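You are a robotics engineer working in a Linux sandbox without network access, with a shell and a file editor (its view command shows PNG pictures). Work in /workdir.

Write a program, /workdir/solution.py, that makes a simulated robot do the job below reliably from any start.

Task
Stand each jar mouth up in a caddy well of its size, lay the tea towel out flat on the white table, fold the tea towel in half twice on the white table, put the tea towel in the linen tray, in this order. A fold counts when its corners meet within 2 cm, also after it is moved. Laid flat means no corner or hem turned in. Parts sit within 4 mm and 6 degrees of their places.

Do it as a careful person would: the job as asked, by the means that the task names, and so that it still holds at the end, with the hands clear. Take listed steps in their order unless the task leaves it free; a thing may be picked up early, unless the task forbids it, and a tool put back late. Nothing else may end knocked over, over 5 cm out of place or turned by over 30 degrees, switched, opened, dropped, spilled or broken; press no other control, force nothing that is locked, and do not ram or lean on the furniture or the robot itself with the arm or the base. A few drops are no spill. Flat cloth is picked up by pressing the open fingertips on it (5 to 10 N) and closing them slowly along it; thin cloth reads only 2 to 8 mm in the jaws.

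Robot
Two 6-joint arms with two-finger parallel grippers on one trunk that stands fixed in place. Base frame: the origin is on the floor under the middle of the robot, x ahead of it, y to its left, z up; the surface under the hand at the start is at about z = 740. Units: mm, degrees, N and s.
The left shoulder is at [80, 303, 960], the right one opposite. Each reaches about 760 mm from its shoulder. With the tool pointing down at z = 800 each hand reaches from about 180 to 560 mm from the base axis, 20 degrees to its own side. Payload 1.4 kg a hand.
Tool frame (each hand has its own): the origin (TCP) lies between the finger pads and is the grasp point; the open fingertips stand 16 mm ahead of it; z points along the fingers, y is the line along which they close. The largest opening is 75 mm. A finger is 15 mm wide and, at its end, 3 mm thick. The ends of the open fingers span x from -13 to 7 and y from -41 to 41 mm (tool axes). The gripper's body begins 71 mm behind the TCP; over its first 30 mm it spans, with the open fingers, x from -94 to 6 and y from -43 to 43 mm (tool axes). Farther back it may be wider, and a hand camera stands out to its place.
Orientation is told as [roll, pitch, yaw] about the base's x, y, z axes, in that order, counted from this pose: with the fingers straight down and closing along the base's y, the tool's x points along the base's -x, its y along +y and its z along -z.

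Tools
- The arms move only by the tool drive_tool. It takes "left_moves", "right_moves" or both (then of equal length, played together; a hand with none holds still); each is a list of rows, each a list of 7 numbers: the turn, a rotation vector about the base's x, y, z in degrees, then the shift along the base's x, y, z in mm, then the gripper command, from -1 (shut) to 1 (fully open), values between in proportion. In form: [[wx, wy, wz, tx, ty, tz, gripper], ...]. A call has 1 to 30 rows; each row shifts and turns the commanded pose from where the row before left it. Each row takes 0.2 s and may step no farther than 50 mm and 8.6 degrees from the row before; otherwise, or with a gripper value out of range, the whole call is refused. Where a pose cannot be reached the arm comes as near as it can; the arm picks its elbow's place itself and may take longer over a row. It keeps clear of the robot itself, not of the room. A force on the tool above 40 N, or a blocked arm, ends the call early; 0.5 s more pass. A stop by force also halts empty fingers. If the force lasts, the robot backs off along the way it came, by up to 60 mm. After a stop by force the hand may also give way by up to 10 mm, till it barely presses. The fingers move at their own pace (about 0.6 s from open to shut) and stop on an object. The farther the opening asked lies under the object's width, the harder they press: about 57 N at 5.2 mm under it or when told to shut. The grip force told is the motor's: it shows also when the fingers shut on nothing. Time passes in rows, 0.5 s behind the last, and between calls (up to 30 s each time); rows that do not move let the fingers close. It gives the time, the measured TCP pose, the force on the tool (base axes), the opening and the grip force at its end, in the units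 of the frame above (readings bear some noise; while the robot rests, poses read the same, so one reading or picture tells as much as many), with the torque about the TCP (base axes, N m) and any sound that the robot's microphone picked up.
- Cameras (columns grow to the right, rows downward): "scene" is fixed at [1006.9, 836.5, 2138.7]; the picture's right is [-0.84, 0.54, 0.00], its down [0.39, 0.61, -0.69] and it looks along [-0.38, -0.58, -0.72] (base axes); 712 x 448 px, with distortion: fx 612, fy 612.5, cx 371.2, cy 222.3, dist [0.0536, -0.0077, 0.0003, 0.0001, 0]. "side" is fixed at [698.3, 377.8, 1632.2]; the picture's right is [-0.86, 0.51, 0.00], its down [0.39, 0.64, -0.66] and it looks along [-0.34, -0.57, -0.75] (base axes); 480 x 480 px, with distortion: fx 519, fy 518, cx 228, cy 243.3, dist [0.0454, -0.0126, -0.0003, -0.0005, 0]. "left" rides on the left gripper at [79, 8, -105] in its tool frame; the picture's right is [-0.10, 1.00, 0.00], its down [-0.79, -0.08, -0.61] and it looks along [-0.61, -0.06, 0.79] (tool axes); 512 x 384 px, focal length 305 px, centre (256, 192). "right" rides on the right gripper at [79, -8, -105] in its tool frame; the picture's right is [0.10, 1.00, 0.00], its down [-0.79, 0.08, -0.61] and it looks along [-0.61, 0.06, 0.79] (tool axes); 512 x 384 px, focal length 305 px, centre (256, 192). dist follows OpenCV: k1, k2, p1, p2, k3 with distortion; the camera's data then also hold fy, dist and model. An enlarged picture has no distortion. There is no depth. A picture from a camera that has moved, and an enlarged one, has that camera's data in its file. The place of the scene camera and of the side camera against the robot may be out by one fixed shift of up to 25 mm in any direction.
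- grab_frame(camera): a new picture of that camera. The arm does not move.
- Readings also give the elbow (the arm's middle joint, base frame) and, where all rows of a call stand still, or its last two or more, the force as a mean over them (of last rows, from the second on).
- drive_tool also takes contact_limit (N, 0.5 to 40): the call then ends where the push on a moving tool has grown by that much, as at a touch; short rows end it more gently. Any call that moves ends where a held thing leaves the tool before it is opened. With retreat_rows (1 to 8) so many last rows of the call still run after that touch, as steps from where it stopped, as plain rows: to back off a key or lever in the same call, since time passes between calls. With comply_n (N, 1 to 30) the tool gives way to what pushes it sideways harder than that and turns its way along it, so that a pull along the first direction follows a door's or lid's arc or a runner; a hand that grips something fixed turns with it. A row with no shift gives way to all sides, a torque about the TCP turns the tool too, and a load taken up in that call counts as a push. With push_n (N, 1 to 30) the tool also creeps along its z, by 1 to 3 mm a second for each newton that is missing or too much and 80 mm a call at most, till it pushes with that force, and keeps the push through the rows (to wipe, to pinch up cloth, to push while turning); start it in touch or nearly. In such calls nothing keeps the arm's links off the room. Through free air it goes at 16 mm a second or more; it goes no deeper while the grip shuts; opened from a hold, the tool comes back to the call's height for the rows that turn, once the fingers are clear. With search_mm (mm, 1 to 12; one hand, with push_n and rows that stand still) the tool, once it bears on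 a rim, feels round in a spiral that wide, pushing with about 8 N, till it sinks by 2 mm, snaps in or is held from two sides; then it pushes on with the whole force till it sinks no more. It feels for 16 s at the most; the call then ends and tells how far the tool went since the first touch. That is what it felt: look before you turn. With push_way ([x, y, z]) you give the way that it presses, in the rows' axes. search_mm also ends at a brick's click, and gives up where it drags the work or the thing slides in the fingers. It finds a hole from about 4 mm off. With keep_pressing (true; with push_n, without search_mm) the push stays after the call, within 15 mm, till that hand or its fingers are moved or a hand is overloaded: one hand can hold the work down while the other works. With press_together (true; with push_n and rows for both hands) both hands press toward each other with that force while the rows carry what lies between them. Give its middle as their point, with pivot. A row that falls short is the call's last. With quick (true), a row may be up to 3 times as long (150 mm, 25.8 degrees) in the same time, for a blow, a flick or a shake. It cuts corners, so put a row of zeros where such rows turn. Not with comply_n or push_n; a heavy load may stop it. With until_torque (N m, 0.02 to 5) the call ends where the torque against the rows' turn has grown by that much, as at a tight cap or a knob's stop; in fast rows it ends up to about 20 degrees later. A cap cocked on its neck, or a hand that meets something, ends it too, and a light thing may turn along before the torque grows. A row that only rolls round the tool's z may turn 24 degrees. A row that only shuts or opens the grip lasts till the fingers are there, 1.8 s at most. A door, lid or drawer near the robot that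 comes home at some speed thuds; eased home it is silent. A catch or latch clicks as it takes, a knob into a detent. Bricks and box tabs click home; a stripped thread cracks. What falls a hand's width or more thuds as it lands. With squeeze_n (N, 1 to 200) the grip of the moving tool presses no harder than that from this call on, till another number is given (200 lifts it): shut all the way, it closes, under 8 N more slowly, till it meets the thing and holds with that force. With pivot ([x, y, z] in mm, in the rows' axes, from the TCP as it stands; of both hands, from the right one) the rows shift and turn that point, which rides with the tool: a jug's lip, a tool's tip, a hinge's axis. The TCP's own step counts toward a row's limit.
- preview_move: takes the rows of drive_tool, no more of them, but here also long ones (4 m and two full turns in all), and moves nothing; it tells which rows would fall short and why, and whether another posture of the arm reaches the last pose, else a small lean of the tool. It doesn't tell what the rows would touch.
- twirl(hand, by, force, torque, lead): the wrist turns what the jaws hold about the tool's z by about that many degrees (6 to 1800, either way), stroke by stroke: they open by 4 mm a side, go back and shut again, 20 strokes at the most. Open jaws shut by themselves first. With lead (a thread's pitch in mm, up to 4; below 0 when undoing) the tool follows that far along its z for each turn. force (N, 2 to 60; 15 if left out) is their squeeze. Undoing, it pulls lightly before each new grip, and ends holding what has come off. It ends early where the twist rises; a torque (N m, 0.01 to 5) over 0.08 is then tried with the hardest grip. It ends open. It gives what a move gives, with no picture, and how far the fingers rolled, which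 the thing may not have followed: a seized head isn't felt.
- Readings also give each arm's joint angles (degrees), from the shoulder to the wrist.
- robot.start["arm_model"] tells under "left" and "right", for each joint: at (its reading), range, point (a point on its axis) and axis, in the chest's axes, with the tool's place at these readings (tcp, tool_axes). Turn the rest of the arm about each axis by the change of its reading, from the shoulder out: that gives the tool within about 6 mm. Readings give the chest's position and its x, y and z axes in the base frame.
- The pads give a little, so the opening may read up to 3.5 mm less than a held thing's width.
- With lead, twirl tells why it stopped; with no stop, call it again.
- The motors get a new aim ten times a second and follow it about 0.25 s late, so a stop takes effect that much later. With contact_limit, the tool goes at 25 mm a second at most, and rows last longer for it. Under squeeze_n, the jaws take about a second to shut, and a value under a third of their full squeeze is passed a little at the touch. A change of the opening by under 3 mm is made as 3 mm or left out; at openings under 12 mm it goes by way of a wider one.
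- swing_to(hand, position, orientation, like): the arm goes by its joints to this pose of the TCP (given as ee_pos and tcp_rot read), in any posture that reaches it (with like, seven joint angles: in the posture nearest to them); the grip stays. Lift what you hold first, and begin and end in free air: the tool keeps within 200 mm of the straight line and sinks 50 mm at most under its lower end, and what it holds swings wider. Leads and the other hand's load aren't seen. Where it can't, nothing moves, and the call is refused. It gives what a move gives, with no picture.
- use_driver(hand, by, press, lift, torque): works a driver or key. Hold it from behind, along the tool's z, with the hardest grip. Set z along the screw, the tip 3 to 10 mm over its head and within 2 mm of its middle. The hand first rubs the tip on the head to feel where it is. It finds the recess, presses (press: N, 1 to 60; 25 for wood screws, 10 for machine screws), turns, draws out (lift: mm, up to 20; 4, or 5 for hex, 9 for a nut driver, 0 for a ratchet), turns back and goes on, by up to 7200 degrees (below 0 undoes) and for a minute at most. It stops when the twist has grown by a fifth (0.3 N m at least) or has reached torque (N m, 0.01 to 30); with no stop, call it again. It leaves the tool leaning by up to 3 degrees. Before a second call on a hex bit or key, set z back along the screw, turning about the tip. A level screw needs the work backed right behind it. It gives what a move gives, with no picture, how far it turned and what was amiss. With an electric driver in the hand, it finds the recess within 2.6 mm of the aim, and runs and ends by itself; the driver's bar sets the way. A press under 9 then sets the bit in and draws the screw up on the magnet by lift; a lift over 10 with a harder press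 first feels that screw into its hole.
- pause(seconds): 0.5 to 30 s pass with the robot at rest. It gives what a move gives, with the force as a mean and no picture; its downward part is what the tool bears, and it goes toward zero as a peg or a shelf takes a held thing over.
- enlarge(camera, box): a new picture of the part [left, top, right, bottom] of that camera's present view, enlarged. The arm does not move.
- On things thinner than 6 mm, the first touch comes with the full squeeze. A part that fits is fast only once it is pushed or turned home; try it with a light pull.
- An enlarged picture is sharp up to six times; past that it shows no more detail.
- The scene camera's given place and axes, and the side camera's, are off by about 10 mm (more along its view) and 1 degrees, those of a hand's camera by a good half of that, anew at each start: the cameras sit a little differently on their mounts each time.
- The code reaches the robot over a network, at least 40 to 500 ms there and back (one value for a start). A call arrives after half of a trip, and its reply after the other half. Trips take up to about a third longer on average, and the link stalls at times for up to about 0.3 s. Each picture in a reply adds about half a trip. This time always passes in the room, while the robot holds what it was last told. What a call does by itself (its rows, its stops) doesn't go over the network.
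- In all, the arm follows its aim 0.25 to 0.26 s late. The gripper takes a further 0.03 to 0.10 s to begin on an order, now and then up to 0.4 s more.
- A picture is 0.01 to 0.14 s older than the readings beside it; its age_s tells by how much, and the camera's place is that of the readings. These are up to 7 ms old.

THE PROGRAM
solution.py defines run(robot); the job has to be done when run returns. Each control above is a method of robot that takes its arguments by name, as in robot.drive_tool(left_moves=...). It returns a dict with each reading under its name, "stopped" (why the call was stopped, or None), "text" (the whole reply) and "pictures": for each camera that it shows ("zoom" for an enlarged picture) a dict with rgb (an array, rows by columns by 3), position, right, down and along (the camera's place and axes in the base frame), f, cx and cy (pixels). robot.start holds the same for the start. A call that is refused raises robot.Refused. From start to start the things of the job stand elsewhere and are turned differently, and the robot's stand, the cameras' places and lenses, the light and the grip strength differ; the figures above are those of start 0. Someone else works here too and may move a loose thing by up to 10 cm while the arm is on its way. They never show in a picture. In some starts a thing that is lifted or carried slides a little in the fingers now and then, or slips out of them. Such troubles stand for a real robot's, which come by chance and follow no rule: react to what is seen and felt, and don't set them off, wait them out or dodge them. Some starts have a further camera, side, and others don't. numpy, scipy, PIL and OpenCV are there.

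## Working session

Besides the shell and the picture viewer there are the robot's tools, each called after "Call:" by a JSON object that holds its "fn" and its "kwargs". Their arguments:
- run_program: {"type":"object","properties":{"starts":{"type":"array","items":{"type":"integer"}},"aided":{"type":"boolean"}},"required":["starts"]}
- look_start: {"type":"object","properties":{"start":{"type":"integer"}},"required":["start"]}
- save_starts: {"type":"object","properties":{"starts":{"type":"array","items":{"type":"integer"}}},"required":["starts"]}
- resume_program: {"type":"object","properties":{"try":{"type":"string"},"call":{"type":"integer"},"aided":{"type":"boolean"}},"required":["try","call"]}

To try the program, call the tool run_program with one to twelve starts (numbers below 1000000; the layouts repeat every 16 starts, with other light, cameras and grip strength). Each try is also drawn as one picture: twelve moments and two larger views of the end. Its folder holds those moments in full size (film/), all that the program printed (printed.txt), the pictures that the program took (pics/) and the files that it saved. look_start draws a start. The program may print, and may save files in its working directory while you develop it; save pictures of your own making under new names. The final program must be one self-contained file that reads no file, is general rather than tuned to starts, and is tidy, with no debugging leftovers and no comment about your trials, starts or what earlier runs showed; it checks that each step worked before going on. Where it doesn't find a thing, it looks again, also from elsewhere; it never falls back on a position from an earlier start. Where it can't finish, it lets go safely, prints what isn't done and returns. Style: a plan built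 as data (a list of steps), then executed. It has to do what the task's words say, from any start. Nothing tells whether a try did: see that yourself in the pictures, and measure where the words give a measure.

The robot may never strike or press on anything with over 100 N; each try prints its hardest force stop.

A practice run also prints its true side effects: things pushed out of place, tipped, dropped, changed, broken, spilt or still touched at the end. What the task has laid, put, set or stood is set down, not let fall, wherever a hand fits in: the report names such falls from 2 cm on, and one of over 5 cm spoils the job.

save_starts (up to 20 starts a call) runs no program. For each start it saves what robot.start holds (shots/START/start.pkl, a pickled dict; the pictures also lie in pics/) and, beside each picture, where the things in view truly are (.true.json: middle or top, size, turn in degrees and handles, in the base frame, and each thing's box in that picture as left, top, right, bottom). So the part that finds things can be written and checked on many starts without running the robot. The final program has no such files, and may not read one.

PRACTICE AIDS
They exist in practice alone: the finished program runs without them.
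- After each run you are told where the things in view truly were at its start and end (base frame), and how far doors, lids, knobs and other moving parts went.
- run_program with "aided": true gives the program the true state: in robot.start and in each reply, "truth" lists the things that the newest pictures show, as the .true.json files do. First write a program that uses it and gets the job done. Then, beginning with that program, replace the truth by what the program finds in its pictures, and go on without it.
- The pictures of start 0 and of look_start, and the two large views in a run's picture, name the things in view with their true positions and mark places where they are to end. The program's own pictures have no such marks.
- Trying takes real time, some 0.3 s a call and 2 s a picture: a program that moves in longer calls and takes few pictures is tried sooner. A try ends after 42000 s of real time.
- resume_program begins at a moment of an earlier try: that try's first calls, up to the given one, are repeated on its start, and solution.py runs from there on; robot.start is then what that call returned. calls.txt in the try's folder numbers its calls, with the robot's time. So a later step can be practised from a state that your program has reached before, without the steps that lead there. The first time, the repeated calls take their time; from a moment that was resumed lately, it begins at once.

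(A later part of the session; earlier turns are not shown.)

```bash
cd /workdir; cat src/00*.py src/10*.py src/20*.py
```

```text
"""Stands the jars in their caddy, then spreads the tea towel, folds it twice and puts it in the tray.

Lengths are in mm and angles in radians, unless a name says degrees. A pose is a pair of a
position and a rotation matrix, in the robot's base frame.
"""
import itertools
from collections.abc import Callable
from contextlib import suppress
from dataclasses import dataclass, replace
from functools import cache, cached_property, partial

import cv2
import numpy as np
from scipy.interpolate import CubicHermiteSpline
from scipy.linalg import block_diag
from scipy.ndimage import gaussian_filter1d, median_filter
from scipy.spatial import KDTree
from scipy.spatial.transform import Rotation

cv2.setNumThreads(1)

TABLE_Z = 740.0
UP = np.array([0.0, 0.0, 1.0])
DEG = np.pi / 180


class Trouble(Exception):
    """A step did not work out; the message says how."""


class Slip(Trouble):
    """What a hand held has left its fingers."""


# ---------------------------------------------------------------------------------------- geometry

def norm(v):
    return np.linalg.norm(v, axis=-1)


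def unit(v):
    v = np.asarray(v, float)
    return v / np.maximum(norm(v), 1e-9)[..., None]


def at_height(point, z):
    """The point or points with the same x and y, at height z."""
    xy = np.asarray(point, float)[..., :2]
    return np.concatenate([xy, np.broadcast_to(z, xy.shape[:-1])[..., None]], axis=-1)


def heading(angle):
    return np.stack([np.cos(angle), np.sin(angle), np.zeros_like(angle, dtype=float)], axis=-1)


def bearing(v):
    return np.arctan2(v[..., 1], v[..., 0])


def wrap(angle, period=2 * np.pi):
    return (angle + period / 2) % period - period / 2


def turn_about(axis, angle):
    """Rotation matrices about the x (0), y (1) or z (2) axis."""
    angle = np.asarray(angle, float)
    i, j = (axis + 1) % 3, (axis + 2) % 3
    out = np.zeros(angle.shape + (3, 3))
    out[..., axis, axis] = 1
    out[..., i, i] = out[..., j, j] = np.cos(angle)
    out[..., j, i] = np.sin(angle)
    out[..., i, j] = -out[..., j, i]
    return out


def from_rotvec(v):
    return Rotation.from_rotvec(v).as_matrix()


def to_rotvec(matrix):
    return Rotation.from_matrix(matrix).as_rotvec()


def left_of(way):
    return np.cross(UP, way)


def tilted(tilt):
    """The rotation that leans an upright axis along a level vector, by as much as that is long."""
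    return from_rotvec(left_of(tilt))


def tilt_of(axis):
    return unit(at_height(axis, 0.0)) * np.arccos(np.clip(axis[..., 2:], -1, 1))


def attitude(yaw, lean):
    """Tool axes with the fingers leaning from straight down toward the heading `yaw`."""
    return turn_about(2, yaw) @ turn_about(1, np.pi - np.asarray(lean))


def outside_prism(beside, above):
    """Distance from an upright prism, given the distances beside and above it."""
    return np.hypot(np.maximum(beside, 0), np.maximum(above, 0)) + np.minimum(np.maximum(beside, above), 0)


# --------------------------------------------------------------------------------------------- arm

SHOULDER_OUT, UPPER_ARM, FOREARM, WRIST_LINK = 20.0, 264.0, 252.25, 74.0
FOREARM_BEND = 13.76 * DEG
WRIST_TO_TCP = np.array([44.0, 0.0, 166.4])
JOINT_LOW = np.array([-146, -86, 24, -87, -87, -117]) * DEG
JOINT_HIGH = np.array([146, 116, 172, 87, 87, 117]) * DEG
JOINT_RESERVE = np.array([6, 5, 7, 3, 5, 3]) * DEG
LEAST_WRIST_OUT = 80.0
STIFFNESS = np.array([80.0, 80.0, 80.0, 10.0, 10.0, 10.0])  # N m per radian of lag
FRICTION_LAG = np.array([0.35, 0.75, 0.5, 0.8, 0.8, 0.85]) * DEG
FRICTION_PER_LOAD = np.array([0, 0.05, 0.08, 0, 0, 0]) * DEG
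GEAR_PLAY = np.array([0.19, 0.04, 0.05, 0.08, 0.06, 0.05]) * DEG
SAG_PER_LOAD = np.array([0, 0.05, 0.05, 0.45, 0.45, 0]) * DEG
FULL_OPENING = 75.0
FINGERTIP = np.array([0.0, 0.0, 16.0])
CAMERA_MOUNT = {
    "left": (np.array([79.3, 7.9, -104.7]), from_rotvec(np.array([-28.45, -31.37, 91.73]) * DEG)),
    "right": (np.array([79.3, -7.9, -104.7]), from_rotvec(np.array([-30.55, -27.72, 81.1]) * DEG)),
}

# Balls (x, y, z, radius; tool axes) that cover the hand. A finger's y counts from its pad.
FINGER_BALLS = np.array([
    [-1, 1.5, 13, 3], [4, 2, 6, 3], [-11, 2, 5, 3], [2, 4, -12, 5], [-20, 4, -13, 5],
    [-1, 8, -34, 8], [-36, 8, -33, 8], [-6, 12, -58, 13], [-42, 12, -57, 13], [-80, 12, -61, 13]])
HAND_BALLS = np.array([
    [-20, -22, -85, 28], [-20, 22, -85, 28], [-68, -22, -85, 28], [-68, 22, -85, 28],
    [-50, 0, -122, 42], [-44, 0, -166, 36], [-44, 0, -205, 38],
    [88, 0, -117, 27], [52, 0, -126, 12], [18, 0, -136, 12]])
LIMB_RADII = np.array([46, 46, 46, 46, 46, 46, 46, 66, 52, 50, 46])
FINGER_COUNT = 2 * len(FINGER_BALLS)
HAND_COUNT = FINGER_COUNT + len(HAND_BALLS)

TRUNK_MIDDLE, TRUNK_HALF = np.array([57.0, 0.0]), np.array([123.0, 463.0])
TRUNK_BOTTOM, TRUNK_TOP = 838.0, 892.0
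MAST_PLACE, MAST_RADIUS = np.array([-40.0, 0.0]), 35.0


class Arm:
    """Kinematics of one arm, with what has been learnt of its joints and its camera.

    Joint angles are the true ones unless a name says `read`. The motors' readings differ from
    them by fixed offsets, by sag under gravity and by gear play.
    """

    def __init__(self, name, reading):
        self.name = name
        self.side = 1 if name == "left" else -1
        self.base = np.array([60.0, 300.0 * self.side, 960.0])
        self.offset = np.zeros(6)
        self.mount_error = np.zeros(6)
        self.sense = np.zeros(6)
        self.friction = np.ones(6)
        self.take(reading)
        self.aim = self.read.copy()
        self.opening = self.width

    def take(self, reading):
        position = np.array(reading[self.name + "_ee_pos"], float)
        turn = Rotation.from_euler("xyz", reading[self.name + "_tcp_rot"], degrees=True)
        self.read = self.inverse(position, turn.as_matrix() @ attitude(0, 0))
        self.angles = list(reading[self.name + "_joint angles"])
        self.width = reading[self.name + "_width"]
        self.grip_force = reading[self.name + "_grip_force"]
        self.force = np.array(reading[self.name + "_ft_force"], float)

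    @property
    def joints(self):
        return self.to_true(self.read, self.sense)

    @property
    def pose(self):
        return self.forward(self.joints)

    @property
    def tip(self):
        return self.tip_at(self.joints)

    def tip_at(self, q):
        position, tool = self.forward(q)
        return position + tool @ FINGERTIP

    def to_true(self, read, sense):
        return read + self.offset + SAG_PER_LOAD * self.gravity_load(read) - GEAR_PLAY * sense

    def to_read(self, joints, sense):
        return joints - self.offset - SAG_PER_LOAD * self.gravity_load(joints) + GEAR_PLAY * sense

    def dead_band(self, joints):
        """How far each joint trails its command while it moves."""
        return self.friction * (FRICTION_LAG + FRICTION_PER_LOAD * abs(self.gravity_load(joints)))

    def chain(self, q):
        """A point on each joint's axis, those axes, and the tool's pose."""
        q = np.moveaxis(np.asarray(q, float), -1, 0)
        swivel = turn_about(2, q[0])
        out, across = swivel[..., 0], swivel[..., 1]

        def link(length, pitch):
            return length * (np.sin(pitch)[..., None] * out + np.cos(pitch)[..., None] * UP)

        shoulder = self.base + SHOULDER_OUT * out
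        elbow = shoulder + link(UPPER_ARM, q[1])
        wrist = elbow + link(FOREARM, q[1] + q[2] - FOREARM_BEND)
        pitched = swivel @ turn_about(1, q[1] + q[2] + q[3])
        hub = wrist + WRIST_LINK * pitched[..., 2]
        tool = pitched @ turn_about(0, q[4]) @ turn_about(2, q[5])
        points = np.stack([self.base + 0 * out, shoulder, elbow, wrist, hub, hub], axis=-2)
        axes = np.stack([swivel[..., 2], across, across, across, pitched[..., 0], tool[..., 2]], -2)
        return points, axes, hub + tool @ WRIST_TO_TCP, tool

    def forward(self, q):
        return self.chain(q)[2:]

    def inverse(self, position, tool):
        """Joint angles for tool poses; the elbow comes out straight where they are too far."""
        hub = position - tool @ WRIST_TO_TCP - self.base
        swivel = bearing(hub)
        local = turn_about(2, -swivel) @ tool
        pitch = np.arctan2(local[..., 0, 2], local[..., 2, 2]) % (2 * np.pi)
        out = norm(hub[..., :2]) - SHOULDER_OUT - WRIST_LINK * np.sin(pitch)
        up = hub[..., 2] - WRIST_LINK * np.cos(pitch)
        cosine = (out ** 2 + up ** 2 - UPPER_ARM ** 2 - FOREARM ** 2) / (2 * UPPER_ARM * FOREARM)
        bend = np.arccos(np.clip(cosine, -1, 1))
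        shoulder = np.arctan2(out, up) - np.arctan2(
            FOREARM * np.sin(bend), UPPER_ARM + FOREARM * np.cos(bend))
        elbow = bend + FOREARM_BEND
        return np.stack([swivel, shoulder, elbow, pitch - shoulder - elbow,
                         np.arcsin(np.clip(-local[..., 1, 2], -1, 1)),
                         np.arctan2(local[..., 1, 0], local[..., 1, 1])], axis=-1)

    def reach_tip(self, tip, tool):
        """Joint angles that bring the point between the fingertips to `tip`."""
        return self.inverse(tip - tool @ FINGERTIP, tool)

    def shift_tip(self, q, shift):
        """Postures like q with the fingertips shifted; the hand leans over where the joints would run out."""
        leans = np.outer(np.arange(0, 40, 2), [1, -1]).reshape(-1, *[1] * q.ndim) * DEG
        postures = self.reach_tip(self.tip_at(q) + shift, self.forward(q + leans * np.eye(6)[3])[1])
        slack = np.minimum(self.slack(postures), np.minimum(self.slack(q), 0) - DEG)
        return np.take_along_axis(postures, slack.argmax(axis=0)[None, ..., None], axis=0)[0]

    def slack(self, q):
        """The least angle that any joint has left of its working range; below 0 out of reach."""
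        read = q - self.offset
        pitches = np.cumsum(read[..., 1:4], axis=-1) - [0, FOREARM_BEND, 0]
        wrist_out = SHOULDER_OUT + np.sin(pitches) @ [UPPER_ARM, FOREARM, WRIST_LINK]
        ranges = np.minimum(read - JOINT_LOW, JOINT_HIGH - read) - JOINT_RESERVE
        return np.minimum(ranges.min(axis=-1), (wrist_out - LEAST_WRIST_OUT) / UPPER_ARM)

    def jacobian(self, q, point):
        """How a point that rides on the tool shifts, and how the tool turns, with each joint."""
        points, axes, _, _ = self.chain(q)
        return np.vstack([np.cross(axes, point - points).T, axes.T])

    def gravity_load(self, q):
        """The torque of the arm's own weight on each joint, in N m."""
        points, axes, _, tool = self.chain(q)
        middles = (points[..., 1:4, :] + points[..., 2:5, :]) / 2
        links = [(middles[..., 0, :], 1.5, 2), (middles[..., 1, :], 1.0, 3),
                 (middles[..., 2, :], 0.8, 4), (points[..., 4, :] + 70 * tool[..., 2], 0.8, 6)]
        load = np.zeros(np.shape(q))
        for middle, mass, carriers in links:
            moment = np.cross(middle[..., None, :] - points, -9.81e-3 * mass * UP)
            load[..., :carriers] += (moment * axes).sum(axis=-1)[..., :carriers]
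        return load

    def camera_in_tool(self):
        place, axes = CAMERA_MOUNT[self.name]
        return place + self.mount_error[:3], from_rotvec(self.mount_error[3:]) @ axes

    def camera(self, q):
        position, tool = self.forward(q)
        place, axes = self.camera_in_tool()
        return position + tool @ place, tool @ axes

    def balls(self, q, opening):
        """Centres and radii of balls that cover the fingers, the hand and the arm, in this order."""
        points, axes, position, tool = self.chain(q)
        finger = FINGER_BALLS + [0, opening / 2, 0, 0]
        hand = np.vstack([finger, finger * [1, -1, 1, 1], HAND_BALLS])
        shoulder, elbow, wrist, hub = np.moveaxis(points[..., 1:5, :], -2, 0)
        crest = elbow + 55 * unit(np.cross(wrist - elbow, axes[..., 2, :]))
        limb = [hub - 65 * axes[..., 4, :]]
        limb += [wrist + t * (crest - wrist) for t in np.linspace(0, 1, 6)]
        limb += [elbow + t * (shoulder - elbow) for t in np.linspace(0, 0.6, 4)]
        centres = position[..., None, :] + hand[:, :3] @ np.swapaxes(tool, -1, -2)
        return (np.concatenate([centres, np.stack(limb, axis=-2)], axis=-2),
                np.concatenate([hand[:, 3], LIMB_RADII]))

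    def own_gap(self, centres, radii):
        """Distance from the hand to the arm's own shoulder."""
        return (norm(centres - self.base) - radii)[..., :HAND_COUNT].min(axis=-1) - 80


# ------------------------------------------------------------------------------------------ motion

ROW_SHIFT, ROW_TURN, ROWS_PER_CALL = 48.0, 8.3 * DEG, 30


def row_lengths(arm, joints):
    """The length of each step of a joint path, in rows at full speed."""
    position, tool = arm.forward(joints)
    turn = norm(to_rotvec(tool[1:] @ np.swapaxes(tool[:-1], 1, 2)))
    swing = abs(np.diff(joints, axis=0)).max(axis=1) / 1.3
    return np.maximum(norm(np.diff(position, axis=0)) / ROW_SHIFT, np.maximum(turn, swing) / ROW_TURN)


def resample(values, stations, wanted):
    return np.stack([np.interp(wanted, stations, column) for column in np.transpose(values)], axis=1)


class Rig:
    """Moves the two arms along joint paths, making up for the friction of their soft joints."""

    def __init__(self, robot):
        self.robot = robot
        self.arms = [Arm(name, robot.start) for name in ("left", "right")]

    def other(self, arm):
        return self.arms[arm is self.arms[0]]

    def call(self, control, **arguments):
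        try:
            reply = getattr(self.robot, control)(**arguments)
        except self.robot.Refused as refusal:
            raise Trouble(f"{control} was refused: {refusal}") from refusal
        if "left_ee_pos" in reply:
            for arm in self.arms:
                arm.take(reply)
        return reply

    def send(self, aims, openings=None):
        """Commands, for each arm, a series of joint aims (as read), one row each, and perhaps of openings.

        Returns why the arms did not get through it, if they did not.
        """
        series = {}
        for arm, joints in aims.items():
            jaws = np.full(len(joints), arm.opening) if openings is None else openings
            series[arm] = np.column_stack([[arm.aim, *np.clip(joints, JOINT_LOW, JOINT_HIGH)], [jaws[0], *jaws]])
        while True:
            lengths = np.max([row_lengths(arm, s[:, :6]) for arm, s in series.items()], axis=0)
            if lengths.max() <= 1:
                break
            steps = np.hstack([0] + [i + np.arange(1, n + 1) / n for i, n in enumerate(lengths // 1 + 1)])
            series = {arm: resample(s, np.arange(len(s)), steps) for arm, s in series.items()}
        for first in range(0, len(lengths), ROWS_PER_CALL):
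            parts = {arm: s[first:first + ROWS_PER_CALL + 1] for arm, s in series.items()}
            reply = self.call("drive_tool", **{arm.name + "_moves": self.rows(arm, part) for arm, part in parts.items()})
            for arm, part in parts.items():
                arm.aim, arm.opening = part[-1, :6], part[-1, 6]
            fault = reply["stopped"] or next((key for key in reply if "out of reach" in key), None)
            if fault:
                for arm in self.arms:
                    self.resync(arm)
                if "left the tool" in fault:
                    raise Slip("something slipped from the fingers")
                return fault
        return None

    @staticmethod
    def rows(arm, series):
        position, tool = arm.forward(series[:, :6])
        turns = to_rotvec(tool[1:] @ np.swapaxes(tool[:-1], 1, 2)) / DEG
        grips = np.clip(2 * series[1:, 6] / FULL_OPENING - 1, -1, 1)
        return np.column_stack([turns, np.diff(position, axis=0), grips]).tolist()

    def follow(self, paths, speed=1.0, press=0.0, rest=1, sliding=False):
        """Runs equally long joint paths together; `press` is a downward force at their end."""
        paths = {arm: np.vstack([arm.joints, path]) for arm, path in paths.items()}
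        lengths = np.max([row_lengths(arm, path) for arm, path in paths.items()], axis=0)
        stations = np.concatenate([[0], np.cumsum(lengths + 1e-6)])
        pace = np.concatenate([[0.6], np.ones(int(stations[-1] / (0.92 * speed))), [0.55, 0.2]])
        wanted = stations[-1] * np.cumsum(pace) / pace.sum()
        aims, steady = {}, {}
        for arm, path in paths.items():
            joints = resample(path, stations, wanted)
            senses = self.senses(path[0], joints, arm.sense)
            aim = arm.to_read(joints, senses) + senses * arm.dead_band(joints)
            torque = arm.jacobian(joints[-1], arm.forward(joints[-1])[0])[2] * -press / 1000
            aims[arm] = np.vstack([aim + sliding * torque / STIFFNESS] + [aim[-1] + torque / STIFFNESS] * rest)
            arm.sense = senses[-1]
            steady[arm] = (joints[-1] - joints[max(len(joints) - 6, 0)]) * arm.sense > 3 * DEG
        fault = self.send(aims)
        if fault and any(norm(arm.tip - arm.tip_at(path[-1])) > 35 for arm, path in paths.items()):
            raise Trouble(f"a move fell short: {fault}")
        if not (press or fault):
            for arm, moved in steady.items():
                ratio = (arm.aim - arm.read) * arm.sense / arm.dead_band(arm.read)
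                arm.friction[moved] *= np.clip(ratio[moved], 0.6, 1.6) ** 0.2

    @staticmethod
    def senses(start, joints, sense):
        """The direction in which each joint is travelling at each point of a path."""
        farthest, senses = start, []
        for q in joints:
            sense = np.where(abs(q - farthest) > 0.08 * DEG, np.sign(q - farthest), sense)
            farthest = np.where((q - farthest) * sense > 0, q, farthest)
            senses.append(sense)
        return np.array(senses)

    def settle(self, goals, within=1.0, point=FINGERTIP, tries=4):
        """Nudges sticking joints till a point on each tool is that near to where it should be."""
        for _ in range(tries):
            aims = {}
            for arm, goal in goals.items():
                (position, tool), (wanted, axes) = arm.pose, arm.forward(goal)
                error = goal - arm.joints
                near = norm(position + tool @ point - wanted - axes @ point) < within
                if near and abs(error).max() < within * 0.8 * DEG:
                    continue
                moving = abs(error) > 0.07 * DEG
                sense = np.where(moving, np.sign(error), arm.sense)
                reversal = (sense - arm.sense) * (0.85 * arm.dead_band(goal) + GEAR_PLAY)
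                aims[arm] = [arm.aim + moving * error + reversal] * 2
                arm.sense = sense
            if not aims:
                return
            self.send(aims)

    def set_jaws(self, openings):
        for arm, opening in openings.items():
            arm.opening = opening
        self.send({arm: [arm.aim] * 2 for arm in openings})

    def resync(self, arm):
        """Makes the command known again after a call that has shifted it by itself."""
        position, tool = arm.forward(arm.read)
        angles = Rotation.from_matrix(tool @ attitude(0, 0).T).as_euler("xyz", degrees=True)
        arm.aim, arm.sense = arm.read.copy(), np.zeros(6)
        self.call("swing_to", hand=arm.name, position=position.tolist(), orientation=angles.tolist(),
                  like=arm.angles)

    def wait(self, seconds):
        self.call("pause", seconds=seconds)
```

```bash
cd /workdir; for r in 048 051 052; do echo == $r; cat runs/${r}_start1/out.txt | dev/c.sh | cut -c1-260 | tail -14; done; cat dev/t41.py; nproc
```

```text
== 048
[0 0s] c1.3 gap74 r [ 441 -127]>[ 565 -136] l [462 145]>[565 164]
[9 698s] pinched [[-0 -2 7] [-3 2 4]] [[641 152 7] [284 175 1] [266 -135 1] [621 -162 2]] [357 355 314 309 471 475] 0.91 763.0 [2.7 12.2 2.7 16.7]
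[14 714s] fold1 [[390 169 1] [384 168 2] [387 -139 3] [397 -146 1]] [6 12 315 307 308 314] 0.5 756.0 [41.7 0.0 41.7 0.0]
[14 714s] slide c2.7 gap55 l [552 132]>[337 -8] r [ 416 -102]>[ 593 -123]
[21 735s] slid [[315 -158 1] [316 -164 2] [622 -150 2] [628 -146 2]] [6 7 314 307 308 313] 0.5 752.0 [13.7 0.0 13.7 0.1]
[21 735s] c3.0 gap28 l [356 5]>[562 14] r [ 362 -143]>[ 568 -134]
[27 753s] pressed [l np.float644.9 [321.9 4.6 1.1] [ 0 1 14] 65.9 0.1 r np.float64-4.5 [ 327.5 -145.3 4.2] [-0 -5 25] 65.5 0.0]
[30 758s] closed [[-7 -0 10] [ 4 12 14]] [[367 -145 17] [366 -142 17] [615 -153 2] [621 -149 1]] [3 8 254 248 247 255] 0.43 781.0 [3.9 60.2 3.1 60.0]
[34 763s] top [[465 -147 89] [464 -143 90] [618 -153 2] [624 -149 1]] [4 8 181 176 175 183] 0.31 856.0 [3.9 60.0 3.1 59.9]
[38 769s] laid [[ 1 -2 1] [-1 2 -3]] [[569 -145 21] [569 -141 20] [614 -157 3] [620 -153 2]] [4 7 54 50 49 54] 0.23 782.0 [3.9 60.4 3.1 59.7]
[40 771s] open [[558 -140 34] [557 -133 31] [614 -156 2] [620 -153 2]] [7 6 70 67 65 71] 0.23 783.0 [23.8 0.1 24.2 0.0]
[41 775s] released [[631 -125 20] [635 -146 19] [615 -156 2] [621 -152 1]] [21 7 34 28 39 24] 0.26 767.0 [23.8 0.1 24.2 0.0]
[41 775s] way/side [[7 20] [10 -2] [-11 -11] [-5 -7]]
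[48 787s] END maxrss 282
== 051
[11 712s] pinched [[-1 -0 5] [-3 1 3]] [[641 152 7] [285 175 1] [265 -133 1] [621 -162 2]] [356 356 314 307 471 475] 0.91 762.0 [2.7 19.2 2.3 23.5]
[16 728s] fold1 [[393 169 1] [385 167 1] [387 -140 3] [398 -148 1]] [8 13 317 307 309 315] 0.5 757.0 [41.7 0.1 42.5 0.2]
[16 728s] slide c2.7 gap56 l [554 131]>[335 -9] r [ 417 -105]>[ 595 -123]
[24 756s] slid [[318 -158 1] [320 -166 1] [624 -150 3] [629 -145 1]] [8 7 312 305 307 310] 0.5 756.0 [13.7 0.0 13.7 0.1]
[24 756s] c3.5 gap24 r [ 365 -143]>[ 565 -142] l [358 6]>[557 23]
[31 778s] pressed [-6.3 [0.4 0.7 2.1] 6.8 [0.2 0.1 5.4]]
[35 784s] closed [[-10 -1 9] [-12 -16 14]] [[357 -148 11] [358 -162 12] [621 -150 3] [626 -144 2]] [14 7 269 264 264 269] 0.45 773.0 [4.3 60.0 2.7 47.1]
[39 791s] top 150 148 [[512 -136 78] [513 -150 78] [620 -150 3] [625 -145 2]] [14 7 136 130 132 135] 0.26 839.0 [4.3 60.3 2.7 47.4]
[41 794s] moved [-4. -0. 0] shift [-4. -0. 0]
[44 799s] laid [[-1 1 -3] [ 0 -3 0]] [[561 -133 16] [561 -147 17] [620 -152 3] [624 -147 2]] [14 7 66 59 62 64] 0.23 779.0 [4.3 59.9 2.7 47.5]
[46 800s] open [[565 -137 21] [564 -152 22] [620 -153 3] [624 -148 2]] [15 7 63 58 59 63] 0.24 780.0 [24.2 0.0 23.8 0.1]
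[48 805s] released [[622 -147 5] [642 -149 8] [619 -154 2] [624 -148 1]] [20 8 4 25 8 19] 0.27 765.0 [24.2 0.1 23.8 0.1]
[48 805s] way/side [[-4 3 1] [16 0 4] [-9 -4 -2] [-2 2 -3]]
[52 805s] END maxrss 282
== 052
[11 713s] pinched [[ 1 -1 5] [-5 1 2]] [[640 155 6] [284 175 1] [268 -134 1] [622 -161 1]] [355 354 316 308 470 475] 0.91 762.0 [2.3 7.3 2.7 14.0]
[16 728s] fold1 [[392 169 1] [386 171 2] [386 -137 3] [396 -147 1]] [6 14 316 308 306 318] 0.5 758.0 [42.5 0.1 41.7 0.1]
[16 728s] slide c2.7 gap56 l [553 134]>[334 -9] r [ 416 -104]>[ 596 -123]
[24 758s] slid [[320 -160 1] [317 -167 1] [624 -147 7] [630 -142 4]] [7 8 311 308 305 314] 0.5 758.0 [14.4 0.0 13.7 0.1]
[24 758s] c3.7 gap24 r [ 365 -144]>[ 559 -140] l [355 5]>[548 24]
[31 780s] pressed [-6.2 [-0.2 0.8 2. ] 6.1 [0.2 2 4.7]]
[37 794s] closed [[-3 -6 10] [-12 -14 11]] [[363 -159 25] [365 -169 13] [624 -133 7] [630 -127 4]] [15 8 270 262 263 268] 0.44 783.0 [3.1 17.4 3.9 55.0]
[41 801s] top 150 153 [[506 -145 86] [509 -154 74] [624 -134 7] [631 -128 4]] [15 9 150 135 142 143] 0.27 843.0 [3.1 16.7 3.9 54.4]
[43 803s] moved [ 0. 14. 0] shift [ 0. 16. 0]
[46 808s] laid [[-1 -1 -3] [ 3 -3 3]] [[560 -127 29] [562 -137 16] [625 -134 8] [631 -128 4]] [16 9 75 63 68 70] 0.25 790.0 [3.1 16.3 3.9 55.0]
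[48 810s] open [[552 -127 27] [548 -132 19] [625 -134 8] [631 -128 4]] [10 9 82 77 75 84] 0.25 782.0 [24.2 0.1 23.8 0.0]
[50 814s] released [[617 -113 10] [631 -122 24] [626 -133 4] [632 -128 1]] [21 8 23 23 22 23] 0.26 773.0 [24.2 0.0 23.8 0.1]
[50 814s] way/side [[-9 11 0] [5 2 14] [-1 -9 -6] [5 -4 -9]]
[54 814s] END maxrss 282
"""tips call by call"""
import sys; from lg import *
import sol; from sol import *
sys.modules['__main__'].__dict__.update({k:v for k,v in sol.__dict__.items() if isinstance(v,type)})
import lg
run,a,b=sys.argv[1],int(sys.argv[2]),int(sys.argv[3])
L=lg.load(run,False)
class Rb: start=L[0][2]
st=pickle.load(open('/workdir/runs/026_start1/t325.pk','rb')) if len(sys.argv)<5 else pickle.load(open(sys.argv[4],'rb'))
st=st[0]
for i,(n,k,r) in enumerate(L):
    if 'left_ee_pos' not in r: continue
    for m in st.arms:
        old=m.read; m.take(r); m.sense=np.where(abs(m.read-old)>0.002,np.sign(m.read-old),m.sense)
    if a<=i<=b:
        t=[t for t in r.get('truth',[]) if t['name']=='tea towel']
        print(i,*[f"{(m.tip-[0,0,740]).round(1)} c{m.pose[1][2,1]/DEG:.1f} {m.force.round().astype(int)} {m.width} {m.grip_force}|" for m in st.arms],np.array(t[0]['own_corners'])[:,:2].astype(int).ravel() if t else '',r['stopped'] or '')
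2
```

```bash
cd /workdir; cat src/30*.py src/50*.py
```

```text
# ---------------------------------------------------------------------------------------- pictures

def picture_pose(picture):
    left, _, right = np.linalg.svd(np.array([picture[k] for k in ("right", "down", "along")]).T)
    return np.array(picture["position"], float), left @ right


def sample(image, pixels, outside=np.nan):
    """The image's values at pixel positions, which are given in an array of any shape."""
    shape = pixels.shape[:-1]
    grid = np.clip(pixels, -1e4, 1e4).astype(np.float32).reshape(-1, shape[-1], 2)
    values = cv2.remap(image, grid, None, cv2.INTER_LINEAR, borderValue=(outside,) * 4)
    return values.reshape(shape + image.shape[2:])


def blur(image, sigma):
    return cv2.GaussianBlur(image.astype(np.float32), (0, 0), sigma)


def disc(radius):
    size = 2 * max(int(round(radius)), 1) + 1
    return cv2.getStructuringElement(cv2.MORPH_ELLIPSE, (size, size))


class Camera:
    """A camera that is fixed in the room or, with `arm`, rides on a hand."""

    def __init__(self, name, picture, arm=None):
        self.name, self.arm = name, arm
        self.given_pose = picture_pose(picture)
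        self.focal, self.centre = picture["f"], np.array([picture["cx"], picture["cy"]])
        self.size = np.array(picture["rgb"].shape[1::-1])
        self.error = np.zeros(6)

    def pose(self, read=None, sense=None):
        if self.arm:
            joints = self.arm.joints if read is None else self.arm.to_true(read, sense)
            return self.arm.camera(joints)
        position, axes = self.given_pose
        return position + axes @ self.error[:3], axes @ from_rotvec(self.error[3:])

    def pixels(self, points, pose):
        """Where points show in the whole picture, from one camera pose or from many."""
        position, axes = pose
        local = (points - position[..., None, :]) @ axes
        return self.centre + self.focal * local[..., :2] / np.maximum(local[..., 2:], 1.0)

    def clear_of_fingers(self, points, pose, margin=15):
        """Which points a hand's camera shows past its own fingers."""
        column, row = np.moveaxis(self.pixels(points, pose), -1, 0)
        beside = abs(column - self.centre[0])
        lowest = 150 + np.where(beside < 55, 120, np.maximum(beside - 110, 0))
        return (beside < self.centre[0] - margin) & (row > margin) & (row < lowest)


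class View:
    """An undistorted picture with the pose of its camera and the places of the arms in it."""

    def __init__(self, camera, picture, arms):
        self.camera, self.rgb = camera, np.asarray(picture["rgb"], np.uint8)
        self.focal, self.centre = picture["f"], np.array([picture["cx"], picture["cy"]]) - 0.5
        self.size = np.array(self.rgb.shape[1::-1])
        self.filled = np.ones(self.rgb.shape[:2], np.uint8)
        if picture.get("dist") is not None:
            ideal = np.array([[self.focal, 0, self.centre[0]], [0, self.focal, self.centre[1]], UP])
            lens = ideal.copy()
            lens[1, 1] = picture["fy"]
            self.rgb, self.filled = (cv2.undistort(image, lens, np.array(picture["dist"], float), None, ideal)
                                     for image in (self.rgb, self.filled))
        self.postures = [(arm, arm.read, arm.sense, arm.width) for arm in arms]
        self.posture = ()
        if camera.arm:
            (position, axes), (place, mount) = picture_pose(picture), CAMERA_MOUNT[camera.name]
            tool = axes @ mount.T
            self.posture = (camera.arm.inverse(position - tool @ place, tool), camera.arm.sense)
        self.refresh()

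    def refresh(self):
        """Takes over the latest calibration."""
        self.position, self.axes = self.camera.pose(*self.posture)
        return self

    def depth(self, points):
        return (points - self.position) @ self.axes[:, 2]

    def scale(self, point):
        """Pixels to the mm at a point."""
        return self.focal / max(self.depth(point), 1.0)

    def project(self, points):
        local = (points - self.position) @ self.axes
        return self.centre + self.focal * local[..., :2] / np.maximum(local[..., 2:], 1e-2)

    def shows(self, point):
        return self.depth(point) > 40 and (abs(2 * self.project(point) - self.size) < self.size).all()

    def rays(self, pixels):
        return at_height((np.asarray(pixels, float) - self.centre) / self.focal, 1.0) @ self.axes.T

    def on_plane(self, pixels, z):
        rays = self.rays(pixels)
        return self.position + rays * (z - self.position[2]) / np.minimum(rays[..., 2:], -1e-3)

    def unhidden(self):
        """1 where the picture shows the room, 0 where the robot may be in the way."""
        rim = heading(np.arange(0, 2 * np.pi, np.pi / 4))[:, :2] @ self.axes[:, :2].T
        slab = np.stack(np.meshgrid(np.linspace(-1, 1, 5), np.linspace(-1, 1, 15)), -1) * TRUNK_HALF
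        mast = np.linspace(at_height(MAST_PLACE, TRUNK_TOP), at_height(MAST_PLACE, 1500.0), 8)
        bodies = [np.array([at_height(TRUNK_MIDDLE + slab, z) for z in (TRUNK_BOTTOM, TRUNK_TOP)]),
                  mast[:, None] + MAST_RADIUS * rim]
        for arm, read, sense, width in self.postures:
            centres, radii = arm.balls(arm.to_true(read, sense), width)
            parts = [range(7), range(5, 10), range(10, 17), range(15, 20), range(20, 24)]
            if arm is not self.camera.arm:
                parts += [range(20, 27), range(27, 30), (25, 26, 30, 31), range(31, 37), range(36, 41)]
                bodies.append(np.array([centres[-1], arm.base - 40 * UP])[:, None] + 46 * rim)
            bodies += [centres[part, None] + (radii[part, None, None] + 3) * rim for part in map(list, parts)]
        mask = cv2.erode(self.filled, disc(2))
        for body in bodies:
            body = body[self.depth(body) > 15]
            if len(body) > 2:
                cv2.fillConvexPoly(mask, cv2.convexHull(self.project(body).astype(np.int32)), 0)
        return mask.astype(np.float32)

    def find_edges(self, image, points, normals, reach):
        """Looks across an outline for the steepest drop in brightness, going outward.

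        The outline is level; `normals` point out of it. Returns the pixels found, the outline's
        normals in the picture and the strength of each edge (0 where there is none).
        """
        pixels = self.project(points)
        along = unit(self.project(points + 0.5 * np.cross(normals, UP)) - pixels)
        across = along[:, ::-1] * [-1, 1]
        across *= np.sign(((self.project(points + 0.5 * normals) - pixels) * across).sum(1))[:, None]
        offsets = np.arange(-np.ceil(reach) - 1, np.ceil(reach) + 1.1, 0.5)
        profile = sample(image, pixels[:, None] + offsets[:, None] * across[:, None])
        drop = np.nan_to_num(profile[:, :-2] - profile[:, 2:])
        best = drop[:, 1:-1].argmax(axis=1) + 1
        before, peak, after = (drop[np.arange(len(best)), best + i] for i in (-1, 0, 1))
        valid = ~np.isnan(profile).any(axis=1) & (peak >= np.maximum(before, after))
        shift = offsets[best + 1] + 0.25 * (before - after) / np.minimum(before - 2 * peak + after, -1e-6)
        return pixels + (shift * valid)[:, None] * across, across, peak * valid * (self.depth(points) > 40)


# -------------------------------------------------------------------------- getting about, looking

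FOLDED = np.array([0, -35, 115, 75, 0, 0]) * DEG


class Station:
    """The robot at its table: safe travel, pictures and the calibration."""

    def __init__(self, robot):
        self.rig, self.random = Rig(robot), np.random.default_rng(0)
        self.arms = self.rig.arms
        hands = {arm.name: arm for arm in self.arms}
        self.cameras = {name: Camera(name, picture, hands.get(name))
                        for name, picture in robot.start["pictures"].items()}
        self.forget()

    def forget(self):
        """Drops all that has been learnt of the room and the cameras."""
        self.room = Room()
        self.fixed = [camera for camera in self.cameras.values() if not camera.arm]
        self.calibration = Calibration(self.arms, self.cameras.values())

    def clearance(self, arm, joints, opening=FULL_OPENING, ignore=()):
        """Distance from an arm to the room and to the other arm as it stands."""
        other = self.rig.other(arm)
        return np.minimum(self.room.clearance(arm, joints, opening, ignore),
                          gap_between(arm, joints, other, other.joints, (opening, other.width)) - 5)

    def route(self, arm, goal, ignore=()):
        """A joint path to the goal that keeps clear, by way of raised postures if need be."""
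        start, opening = arm.joints, max(arm.opening, arm.width)
        ends = self.clearance(arm, np.array([start, goal]), opening, ignore)

        def detours(q):
            position, tool = arm.forward(q)
            poses = [position + 50 * UP, position + 110 * UP, position - 70 * tool[:, 2] + 40 * UP]
            postures = [q] + [arm.inverse(p, tool) for p in poses]
            postures += [q + np.array([swivel * arm.side, -lift, 0, 0, 0, 0]) * DEG
                         for swivel, lift in ((0, 15), (0, 30), (10, 3), (25, 0), (25, 20), (-25, 10))]
            postures += [np.append(q[0] + swivel * arm.side * DEG, FOLDED[1:]) for swivel in (0, 35)]
            return [p for p in postures if p is q or arm.slack(p) > 0]

        def length(vias):
            return abs(np.diff([start, *vias, goal], axis=0)).max(axis=1).sum()

        narrow = None
        for vias in sorted(itertools.product(detours(start), detours(goal)), key=length):
            legs = zip((start, *vias), (*vias, goal))
            path = np.vstack([np.linspace(a, b, int(abs(b - a).max() / (2.5 * DEG)) + 2) for a, b in legs])
            way = np.concatenate([[0], np.cumsum(norm(np.diff(arm.forward(path)[0], axis=0)))])
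            needed = np.minimum(22, np.minimum(ends[0] + 0.1 * way, ends[1] + 0.1 * (way[-1] - way)) - 3)
            gaps = self.clearance(arm, path, opening, ignore)
            if (gaps > needed).all():
                return path
            if narrow is None and (gaps > np.minimum(needed - 3, 10)).all():
                narrow = path
        if narrow is None:
            raise Trouble(f"the {arm.name} arm has no clear way")
        return narrow

    def travel(self, arm, goal, ignore=(), speed=1.0, rest=1):
        if abs(goal - arm.joints).max() > 1.5 * DEG:
            self.rig.follow({arm: self.route(arm, goal, ignore)}, speed, rest=rest)

    def visit(self, arm, postures):
        """Travels to the first of some postures to which there is a clear way; returns its number."""
        for number, posture in enumerate(postures[:6]):
            try:
                path = self.route(arm, posture)
            except Trouble:
                continue
            if abs(posture - arm.joints).max() > 1.5 * DEG:
                self.rig.follow({arm: path}, rest=2)
            return number
        raise Trouble(f"the {arm.name} arm has no clear way")

    def park(self, *arms, showing=np.zeros((0, 3))):
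        """Folds arms away, each where it hides least of some points from the fixed cameras."""
        waiting = list(arms or self.arms)
        for number, arm in enumerate(waiting):
            postures = FOLDED + np.outer([55, 90, 125, 20], [arm.side * DEG, 0, 0, 0, 0, 0])
            centres, radii = arm.balls(postures, arm.width)
            cost = 0.03 * abs(postures - arm.joints).max(axis=1) + [0, 0.03, 0.06, 0.06]
            for camera in self.fixed if len(showing) else ():
                eye = camera.pose()[0]
                beside = norm(np.cross(centres[:, :, None] - eye, unit(showing - eye)))
                cost += (beside < radii[:, None] + 15).any(axis=1).mean(axis=1)
            try:
                self.visit(arm, postures[np.argsort(cost + 9 * (self.clearance(arm, postures) < 25))])
            except Trouble:
                if number:
                    raise
                waiting += [self.rig.other(arm), arm]

    def let_go(self, *arms):
        """Opens hands and lifts those that are low off whatever is under them."""
        for arm in arms or self.arms:
            if arm.opening < FULL_OPENING:
                self.rig.set_jaws({arm: min(max(arm.width + 18, 45), FULL_OPENING)})
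            position, tool = arm.pose
            path = arm.inverse(np.linspace(position, at_height(position, SAFE_HEIGHT + 45), 12), tool)
            path = path[np.minimum.accumulate(arm.slack(path)) > min(arm.slack(arm.joints), 0) - 2 * DEG]
            if position[2] < SAFE_HEIGHT + 35:
                self.rig.follow({arm: path}, speed=0.4)
            arm.opening = FULL_OPENING

    def look(self, camera, around=None):
        """A new view; with points `around`, enlarged to what holds them, or None if they are out of sight."""
        if around is not None:
            pixels = camera.pixels(around, camera.pose())
            low, high = (np.clip(edge, 0, camera.size).astype(int) for edge in (pixels.min(0), pixels.max(0)))
            if (high - low).min() < 12:
                return None
            if (camera.size / (high - low)).min() > 1.3:
                reply = self.rig.call("enlarge", camera=camera.name, box=[*low.tolist(), *high.tolist()])
                return View(camera, reply["pictures"]["zoom"], self.arms)
        return View(camera, self.rig.call("grab_frame", camera=camera.name)["pictures"][camera.name], self.arms)

    def watch(self, around):
        """Views of some points from the fixed cameras."""
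        return [view for view in (self.look(camera, around) for camera in self.fixed) if view]

    def viewpoints(self, arm, points, weights=1.0, margin=15):
        """Clear postures that show much of some points, and how steeply they show each (0: not at all)."""
        camera = self.cameras[arm.name]
        joints = self.random.uniform([-1.1, -0.9, 0.7, 0, -0.6, -1.75], [1.1, 1.2, 2.6, 1.45, 0.6, 1.75], (12000, 6))
        joints[:, 0] += bearing(points.mean(axis=0) - arm.base)
        joints = joints[arm.slack(joints) > 0]
        eyes, axes = arm.camera(joints)
        seen = camera.clear_of_fingers(points, (eyes, axes), margin)
        best = np.argsort(-(seen * weights).sum(axis=1), kind="stable")[:500]
        best = best[self.clearance(arm, joints[best]) > 28]
        sight = unit(eyes[best, None] - points)
        steepness = seen[best] * sight[..., 2]
        for z in (TRUNK_BOTTOM, TRUNK_TOP):
            crossing = points + sight * (z - points[:, 2:]) / np.maximum(sight[..., 2:], 1e-3)
            steepness *= (abs(crossing[..., :2] - TRUNK_MIDDLE) > TRUNK_HALF).any(axis=-1) | (eyes[best, 2:] < z)
        return joints[best], steepness

    def overlook(self, arms, points, enlarged=False):
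        """Views, one for each arm listed, that together show as much of some points as can be."""
        views, times_seen = [], np.zeros(len(points))
        for arm in arms:
            weights = 1 / (1 + 3 * times_seen) ** 2
            joints, steepness = self.viewpoints(arm, points, weights)
            if not steepness.any():
                continue
            gain = np.sqrt(steepness) @ weights * (1 - 0.03 * abs(joints - arm.joints).max(axis=1))
            order = np.argsort(-gain)
            times_seen += steepness[order[self.visit(arm, joints[order])]]
            views.append(self.look(self.cameras[arm.name], surroundings(points, 30) if enlarged else None))
        return [view for view in views if view]


def surroundings(points, margin, rise=0.0):
    """The corners of boxes around points, for choosing what to enlarge."""
    steps = np.array(list(itertools.product((-margin, margin), (-margin, margin), (0, rise))))
    return (np.reshape(points, (-1, 1, 3)) + steps).reshape(-1, 3)
```

```bash
cd /workdir; cat dev/lg.py; ls dev; ls runs/026_start1 | head -30; ls runs/052_start1 runs/052_start1/pics | head -60; cat dev/harness.py 2>/dev/null | head -120
```

```text
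import pickle,cv2,numpy as np,glob,sys
sys.path.insert(0,'/workdir/dev')
np.set_printoptions(precision=2,suppress=True,linewidth=200)
def load(run,decode=True):
    out=[]
    with open(f'/workdir/runs/{run}/log.pk','rb') as f:
        while True:
            try: n,k,r=pickle.load(f)
            except EOFError: break
            if decode:
                for p in r['pictures'].values(): p['rgb']=cv2.imdecode(p['rgb'],1)
            out.append((n,k,r))
    return out
def state(run):
    import sol
    S=pickle.load(open(f'/workdir/runs/{run}/state.pk','rb'))
    for vs in S[1:]:
        for v in vs:
            if not hasattr(v,'filled'): v.filled=(v.rgb.max(2)>0).astype(np.uint8) if not v.camera.arm else np.ones(v.rgb.shape[:2],np.uint8)
            v.refresh()
    return S
def to_mine(st,n):
    """rigid map truth->my frame from the caddy"""
    import truth,sol
    c=truth.things(n%16)[0]; T=sol.Landmark.caddy([*c['centre'][:2],np.radians(c['yaw']+90)])
    a=sol.bearing(st.room.caddy.middle)-sol.bearing(T.middle); R=sol.turn_about(2,a); d=st.room.caddy.middle-R@T.middle
    return lambda p:R@np.array(p,float)+d, a
ALL=[0,1,2,3,4,5,6,8,10,11,13,15]
def logviews(run,st):
    """all pictures of a run as Views under st's calibration"""
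    import sol
    out={}
    for i,(n,k,r) in enumerate(load(run)):
        if 'left_ee_pos' in r:
            for a in st.arms:
                old=a.read; a.take(r); a.sense=np.where(abs(a.read-old)>0.002,np.sign(a.read-old),a.sense)
        if n in('grab_frame','enlarge'): out[i]=sol.View(st.cameras[k['camera']],list(r['pictures'].values())[0],st.arms); out[i].truth=r.get('truth')
    return out
__pycache__
c.sh
ed.py
fake.py
harness.py
jr.py
kin.py
kit.py
kit2.py
kit3.py
kit3_hook.txt
lg.py
mont.py
o.sh
pick.py
pics.py
pnp.pkl
r.sh
replay.py
rows.py
s.sh
seq.py
smoke.sh
sol.py
t1.py
t10.py
t11.py
t12.py
t13.py
t14.py
t15.py
t16.py
t17.py
t18.py
t19.py
t2.py
t20.py
t21.py
t22.py
t23.py
t24.py
t25.py
t26.py
t27.py
t28.py
t29.py
t3.py
t30.py
t31.py
t32.py
t33.py
t34.py
t35.py
t36.py
t37.py
t38.py
t39.py
t3b.py
t4.py
t40.py
t41.py
t42.py
t43.py
t5.py
t6.py
t7.py
t8.py
t9.py
truth.py
tw.py
vis0.py
x_calib.py
x_full.py
x_jars.py
x_r.py
x_r1.py
x_r2.py
x_r3.py
x_smoke.py
x_smoke2.py
x_towel.py
xbot.py
calls.txt
film.png
hauls.png
out.txt
printed.txt
solution.py
step0.pk
step1.pk
step2.pk
step3.pk
t191.pk
t191.png
t191h.png
t220.pk
t220.png
t220h.png
t246.pk
t246.png
t246h.png
t274.pk
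t274.png
t274h.png
t299.pk
t299.png
t299h.png
t325.pk
t325.png
t325h.png
t349.pk
t349.png
runs/052_start1:
calls.txt
film
film.png
film1.png
log.pk
out.txt
pics
printed.txt
solution.py

runs/052_start1/pics:
372_zoom.json
372_zoom.png
413_right.json
413_right.png
414_left.json
414_left.png
418_right.json
418_right.png
422_right.json
422_right.png
424_right.json
424_right.png
426_right.json
426_right.png
427_left.json
427_left.png
428_zoom.json
428_zoom.png
429_zoom.json
429_zoom.png
import sys,os,time,pickle,traceback,resource
np.set_printoptions(precision=2,suppress=True,linewidth=200)
class Spy:
    def __init__(s,robot):
        s.robot=robot; s.start=robot.start; s.Refused=robot.Refused; s.t0=time.time(); s.n=0; s.time=0; s.truth=robot.start.get('truth'); s.known={t['name']:t for t in s.truth or []}
        s.f=open('log.pk','wb'); s.note('start',{},robot.start)
    def note(s,name,k,r):
        r=dict(r); r['pictures']={c:dict(p,rgb=cv2.imencode('.png',p['rgb'],[cv2.IMWRITE_PNG_COMPRESSION,1])[1]) for c,p in r.get('pictures',{}).items()}
        pickle.dump((name,k,r),s.f); s.f.flush()
    def __getattr__(s,name):
        def call(**k):
            r=getattr(s.robot,name)(**k); s.n+=1; s.time=r.get('time',s.time); s.truth=r.get('truth') or s.truth; s.last=r; s.known.update({t['name']:t for t in s.truth or []})
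            s.note(name,k,r); return r
        return call
    def thing(s,n): return [t for t in s.truth or [] if n in t['name']]
def say(*a):
    print('[%d %.0fs r%.0f c%.0f]'%(SPY.n,SPY.time,time.time()-SPY.t0,time.process_time()),*a,flush=True)
def startno(): return int(os.getcwd().split('start')[-1].split('_')[0])
def trace(name,show=lambda r,*a,**k:r,owner=None):
    f=getattr(owner,name) if owner else globals()[name]
    def g(*a,**k):
        try: r=f(*a,**k)
        except Trouble as e: say(name,'TROUBLE',e); raise
        t=show(r,*a,**k)
        if t is not ...: say(name,t)
        return r
    if owner: setattr(owner,name,g)
    else: globals()[name]=g
real_run=globals().get('run')
def run(robot):
    global SPY
    SPY=Spy(robot); sys.stdout=open('out.txt','w')
    try: experiment(SPY)
    except Exception: print(traceback.format_exc())
    say('END maxrss',resource.getrusage(resource.RUSAGE_SELF).ru_maxrss//1024)
def dump(obj,name):
    import types
    m=types.ModuleType('sol'); sys.modules['sol']=m
    for k,v in list(globals().items()):
        if isinstance(v,type) and v.__module__ in('<run_path>','__main__','sol'): v.__module__='sol'; setattr(m,k,v)
    pickle.dump(obj,open(name,'wb'))
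def save(st,name):
    r=st.rig.robot; st.rig.robot=None; t=st.__dict__.pop('last_towel',None); dump((st,SPY.known),name+'.pk'); st.rig.robot=r; st.last_towel=t; say('SAVED',name,'after call',SPY.n)
```

```bash
cd /workdir; sed -n 1,200p dev/harness.py | tail -n +38 | cut -c1-260; cat src/40*.py | head -70; ls runs/026_start1 | tail -22; du -sh runs; df -h . | tail -1
```

```text
    m=types.ModuleType('sol'); sys.modules['sol']=m
    for k,v in list(globals().items()):
        if isinstance(v,type) and v.__module__ in('<run_path>','__main__','sol'): v.__module__='sol'; setattr(m,k,v)
    pickle.dump(obj,open(name,'wb'))
def save(st,name):
    r=st.rig.robot; st.rig.robot=None; t=st.__dict__.pop('last_towel',None); dump((st,SPY.known),name+'.pk'); st.rig.robot=r; st.last_towel=t; say('SAVED',name,'after call',SPY.n)
# ---------------------------------------------------------------------------- finding rigid things

def find_round_holes(view):
    """Middles and radii of dark, wooden, round spots at the height of the caddy's top."""
    picture = blur(view.rgb, 0.8)
    red, warmth = picture[..., 0].copy(), (picture[..., 0] - picture[..., 2]) / (picture[..., 0] + 10)
    ring, holes = heading(np.arange(0, 2 * np.pi, 0.4)), []
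    for level in range(40, 235, 10):
        contours, _ = cv2.findContours((red < level).astype(np.uint8), cv2.RETR_LIST, cv2.CHAIN_APPROX_NONE)
        for contour in contours:
            if not 24 <= len(contour) <= 900:
                continue
            outline = view.on_plane(contour[:, 0], CADDY_TOP)[:, :2]
            if not 30 < np.ptp(outline, axis=0).max() < 100:
                continue
            middle, (short, long), angle = cv2.fitEllipse(outline.astype(np.float32))
            if not (30 < short < 85 and long < 1.4 * short):
                continue
            roughness = norm((outline - middle) @ turn_about(2, angle * DEG)[:2, :2] / [short, long]).std() * 2
            middle, radius = at_height(middle, CADDY_TOP), (short + long) / 4
            inner, outer = (view.project(middle + k * radius * ring) for k in (0.6, 1.22))
            if (roughness < 0.06 and np.median(sample(red, inner, 255)) < level
                    and np.median(sample(warmth, outer, 0)) > 0.2):
                holes.append((roughness, middle, radius))
    kept = []
    for _, middle, radius in sorted(holes, key=lambda hole: hole[0]):
        if all(norm(middle - other) > 25 for other, _ in kept):
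            kept.append((middle, radius))
    return kept[:8]


def find_caddy(view):
    """The caddy's place as the view shows it, with the wells it was told by; or None."""
    holes, best = find_round_holes(view), None
    for first, last in itertools.permutations(range(len(holes)), 2):
        for i, j in ((0, 3), (0, 2), (1, 3)):
            step = (holes[last][0] - holes[first][0]) / (WELL_PLACES[j] - WELL_PLACES[i])
            scale, origin = norm(step), holes[first][0] - WELL_PLACES[i] * step
            wells, score = {}, -abs(np.log(scale))
            for well, (x, size) in enumerate(zip(WELL_PLACES, WELL_RADII)):
                for middle, radius in holes:
                    misfit = norm(middle - origin - x * step) / 6 + abs(radius / scale - size) / 5
                    if misfit < 1.3:
                        wells[well], score = middle, score + 2 - misfit
            if 0.75 < scale < 1.33 and len(wells) >= 3 and (best is None or score > best[0]):
                best = (score, [origin[0], origin[1], bearing(step)], wells)
    return best and best[1:]


def align_to_wells(view, caddy, wells):
    """Shifts a view's pose till the caddy's wells lie where they were seen."""
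    pixels = view.project(np.array(list(wells.values())))
    points = caddy.to_room(np.array([[WELL_PLACES[well], 0, CADDY_TOP] for well in wells]))
    solve_pose(view, points.repeat(2, 0), pixels.repeat(2, 0), np.tile(np.eye(2), (len(wells), 1)), 100)


class Grid:
    """A level square of cells, onto which pictures are mapped as if seen from above."""

    def __init__(self, middle, half, cell):
        self.cell, self.origin = cell, np.asarray(middle, float)[:2] - half
        steps = np.arange(0, 2 * half + cell / 2, cell)
        self.points = self.origin + np.stack(np.meshgrid(steps, steps), axis=-1)

    def map(self, view, image, z, outside=0.0):
        return sample(image, view.project(at_height(self.points, z)), outside)

    def shown(self, view, z):
        """Which cells a view shows at height z."""
        return (self.map(view, view.unhidden(), z) > 0.9) & (view.depth(at_height(self.points, z)) > 50)
t274.pk
t274.png
t274h.png
t299.pk
t299.png
t299h.png
t325.pk
t325.png
t325h.png
t349.pk
t349.png
t369.pk
t369.png
t369h.png
t391.pk
t391.png
t391h.png
t424.pk
t424.png
t424h.png
t449.pk
t449.png
2.0G	runs
/dev/vda        252G  3.6G   78G   5% /
```

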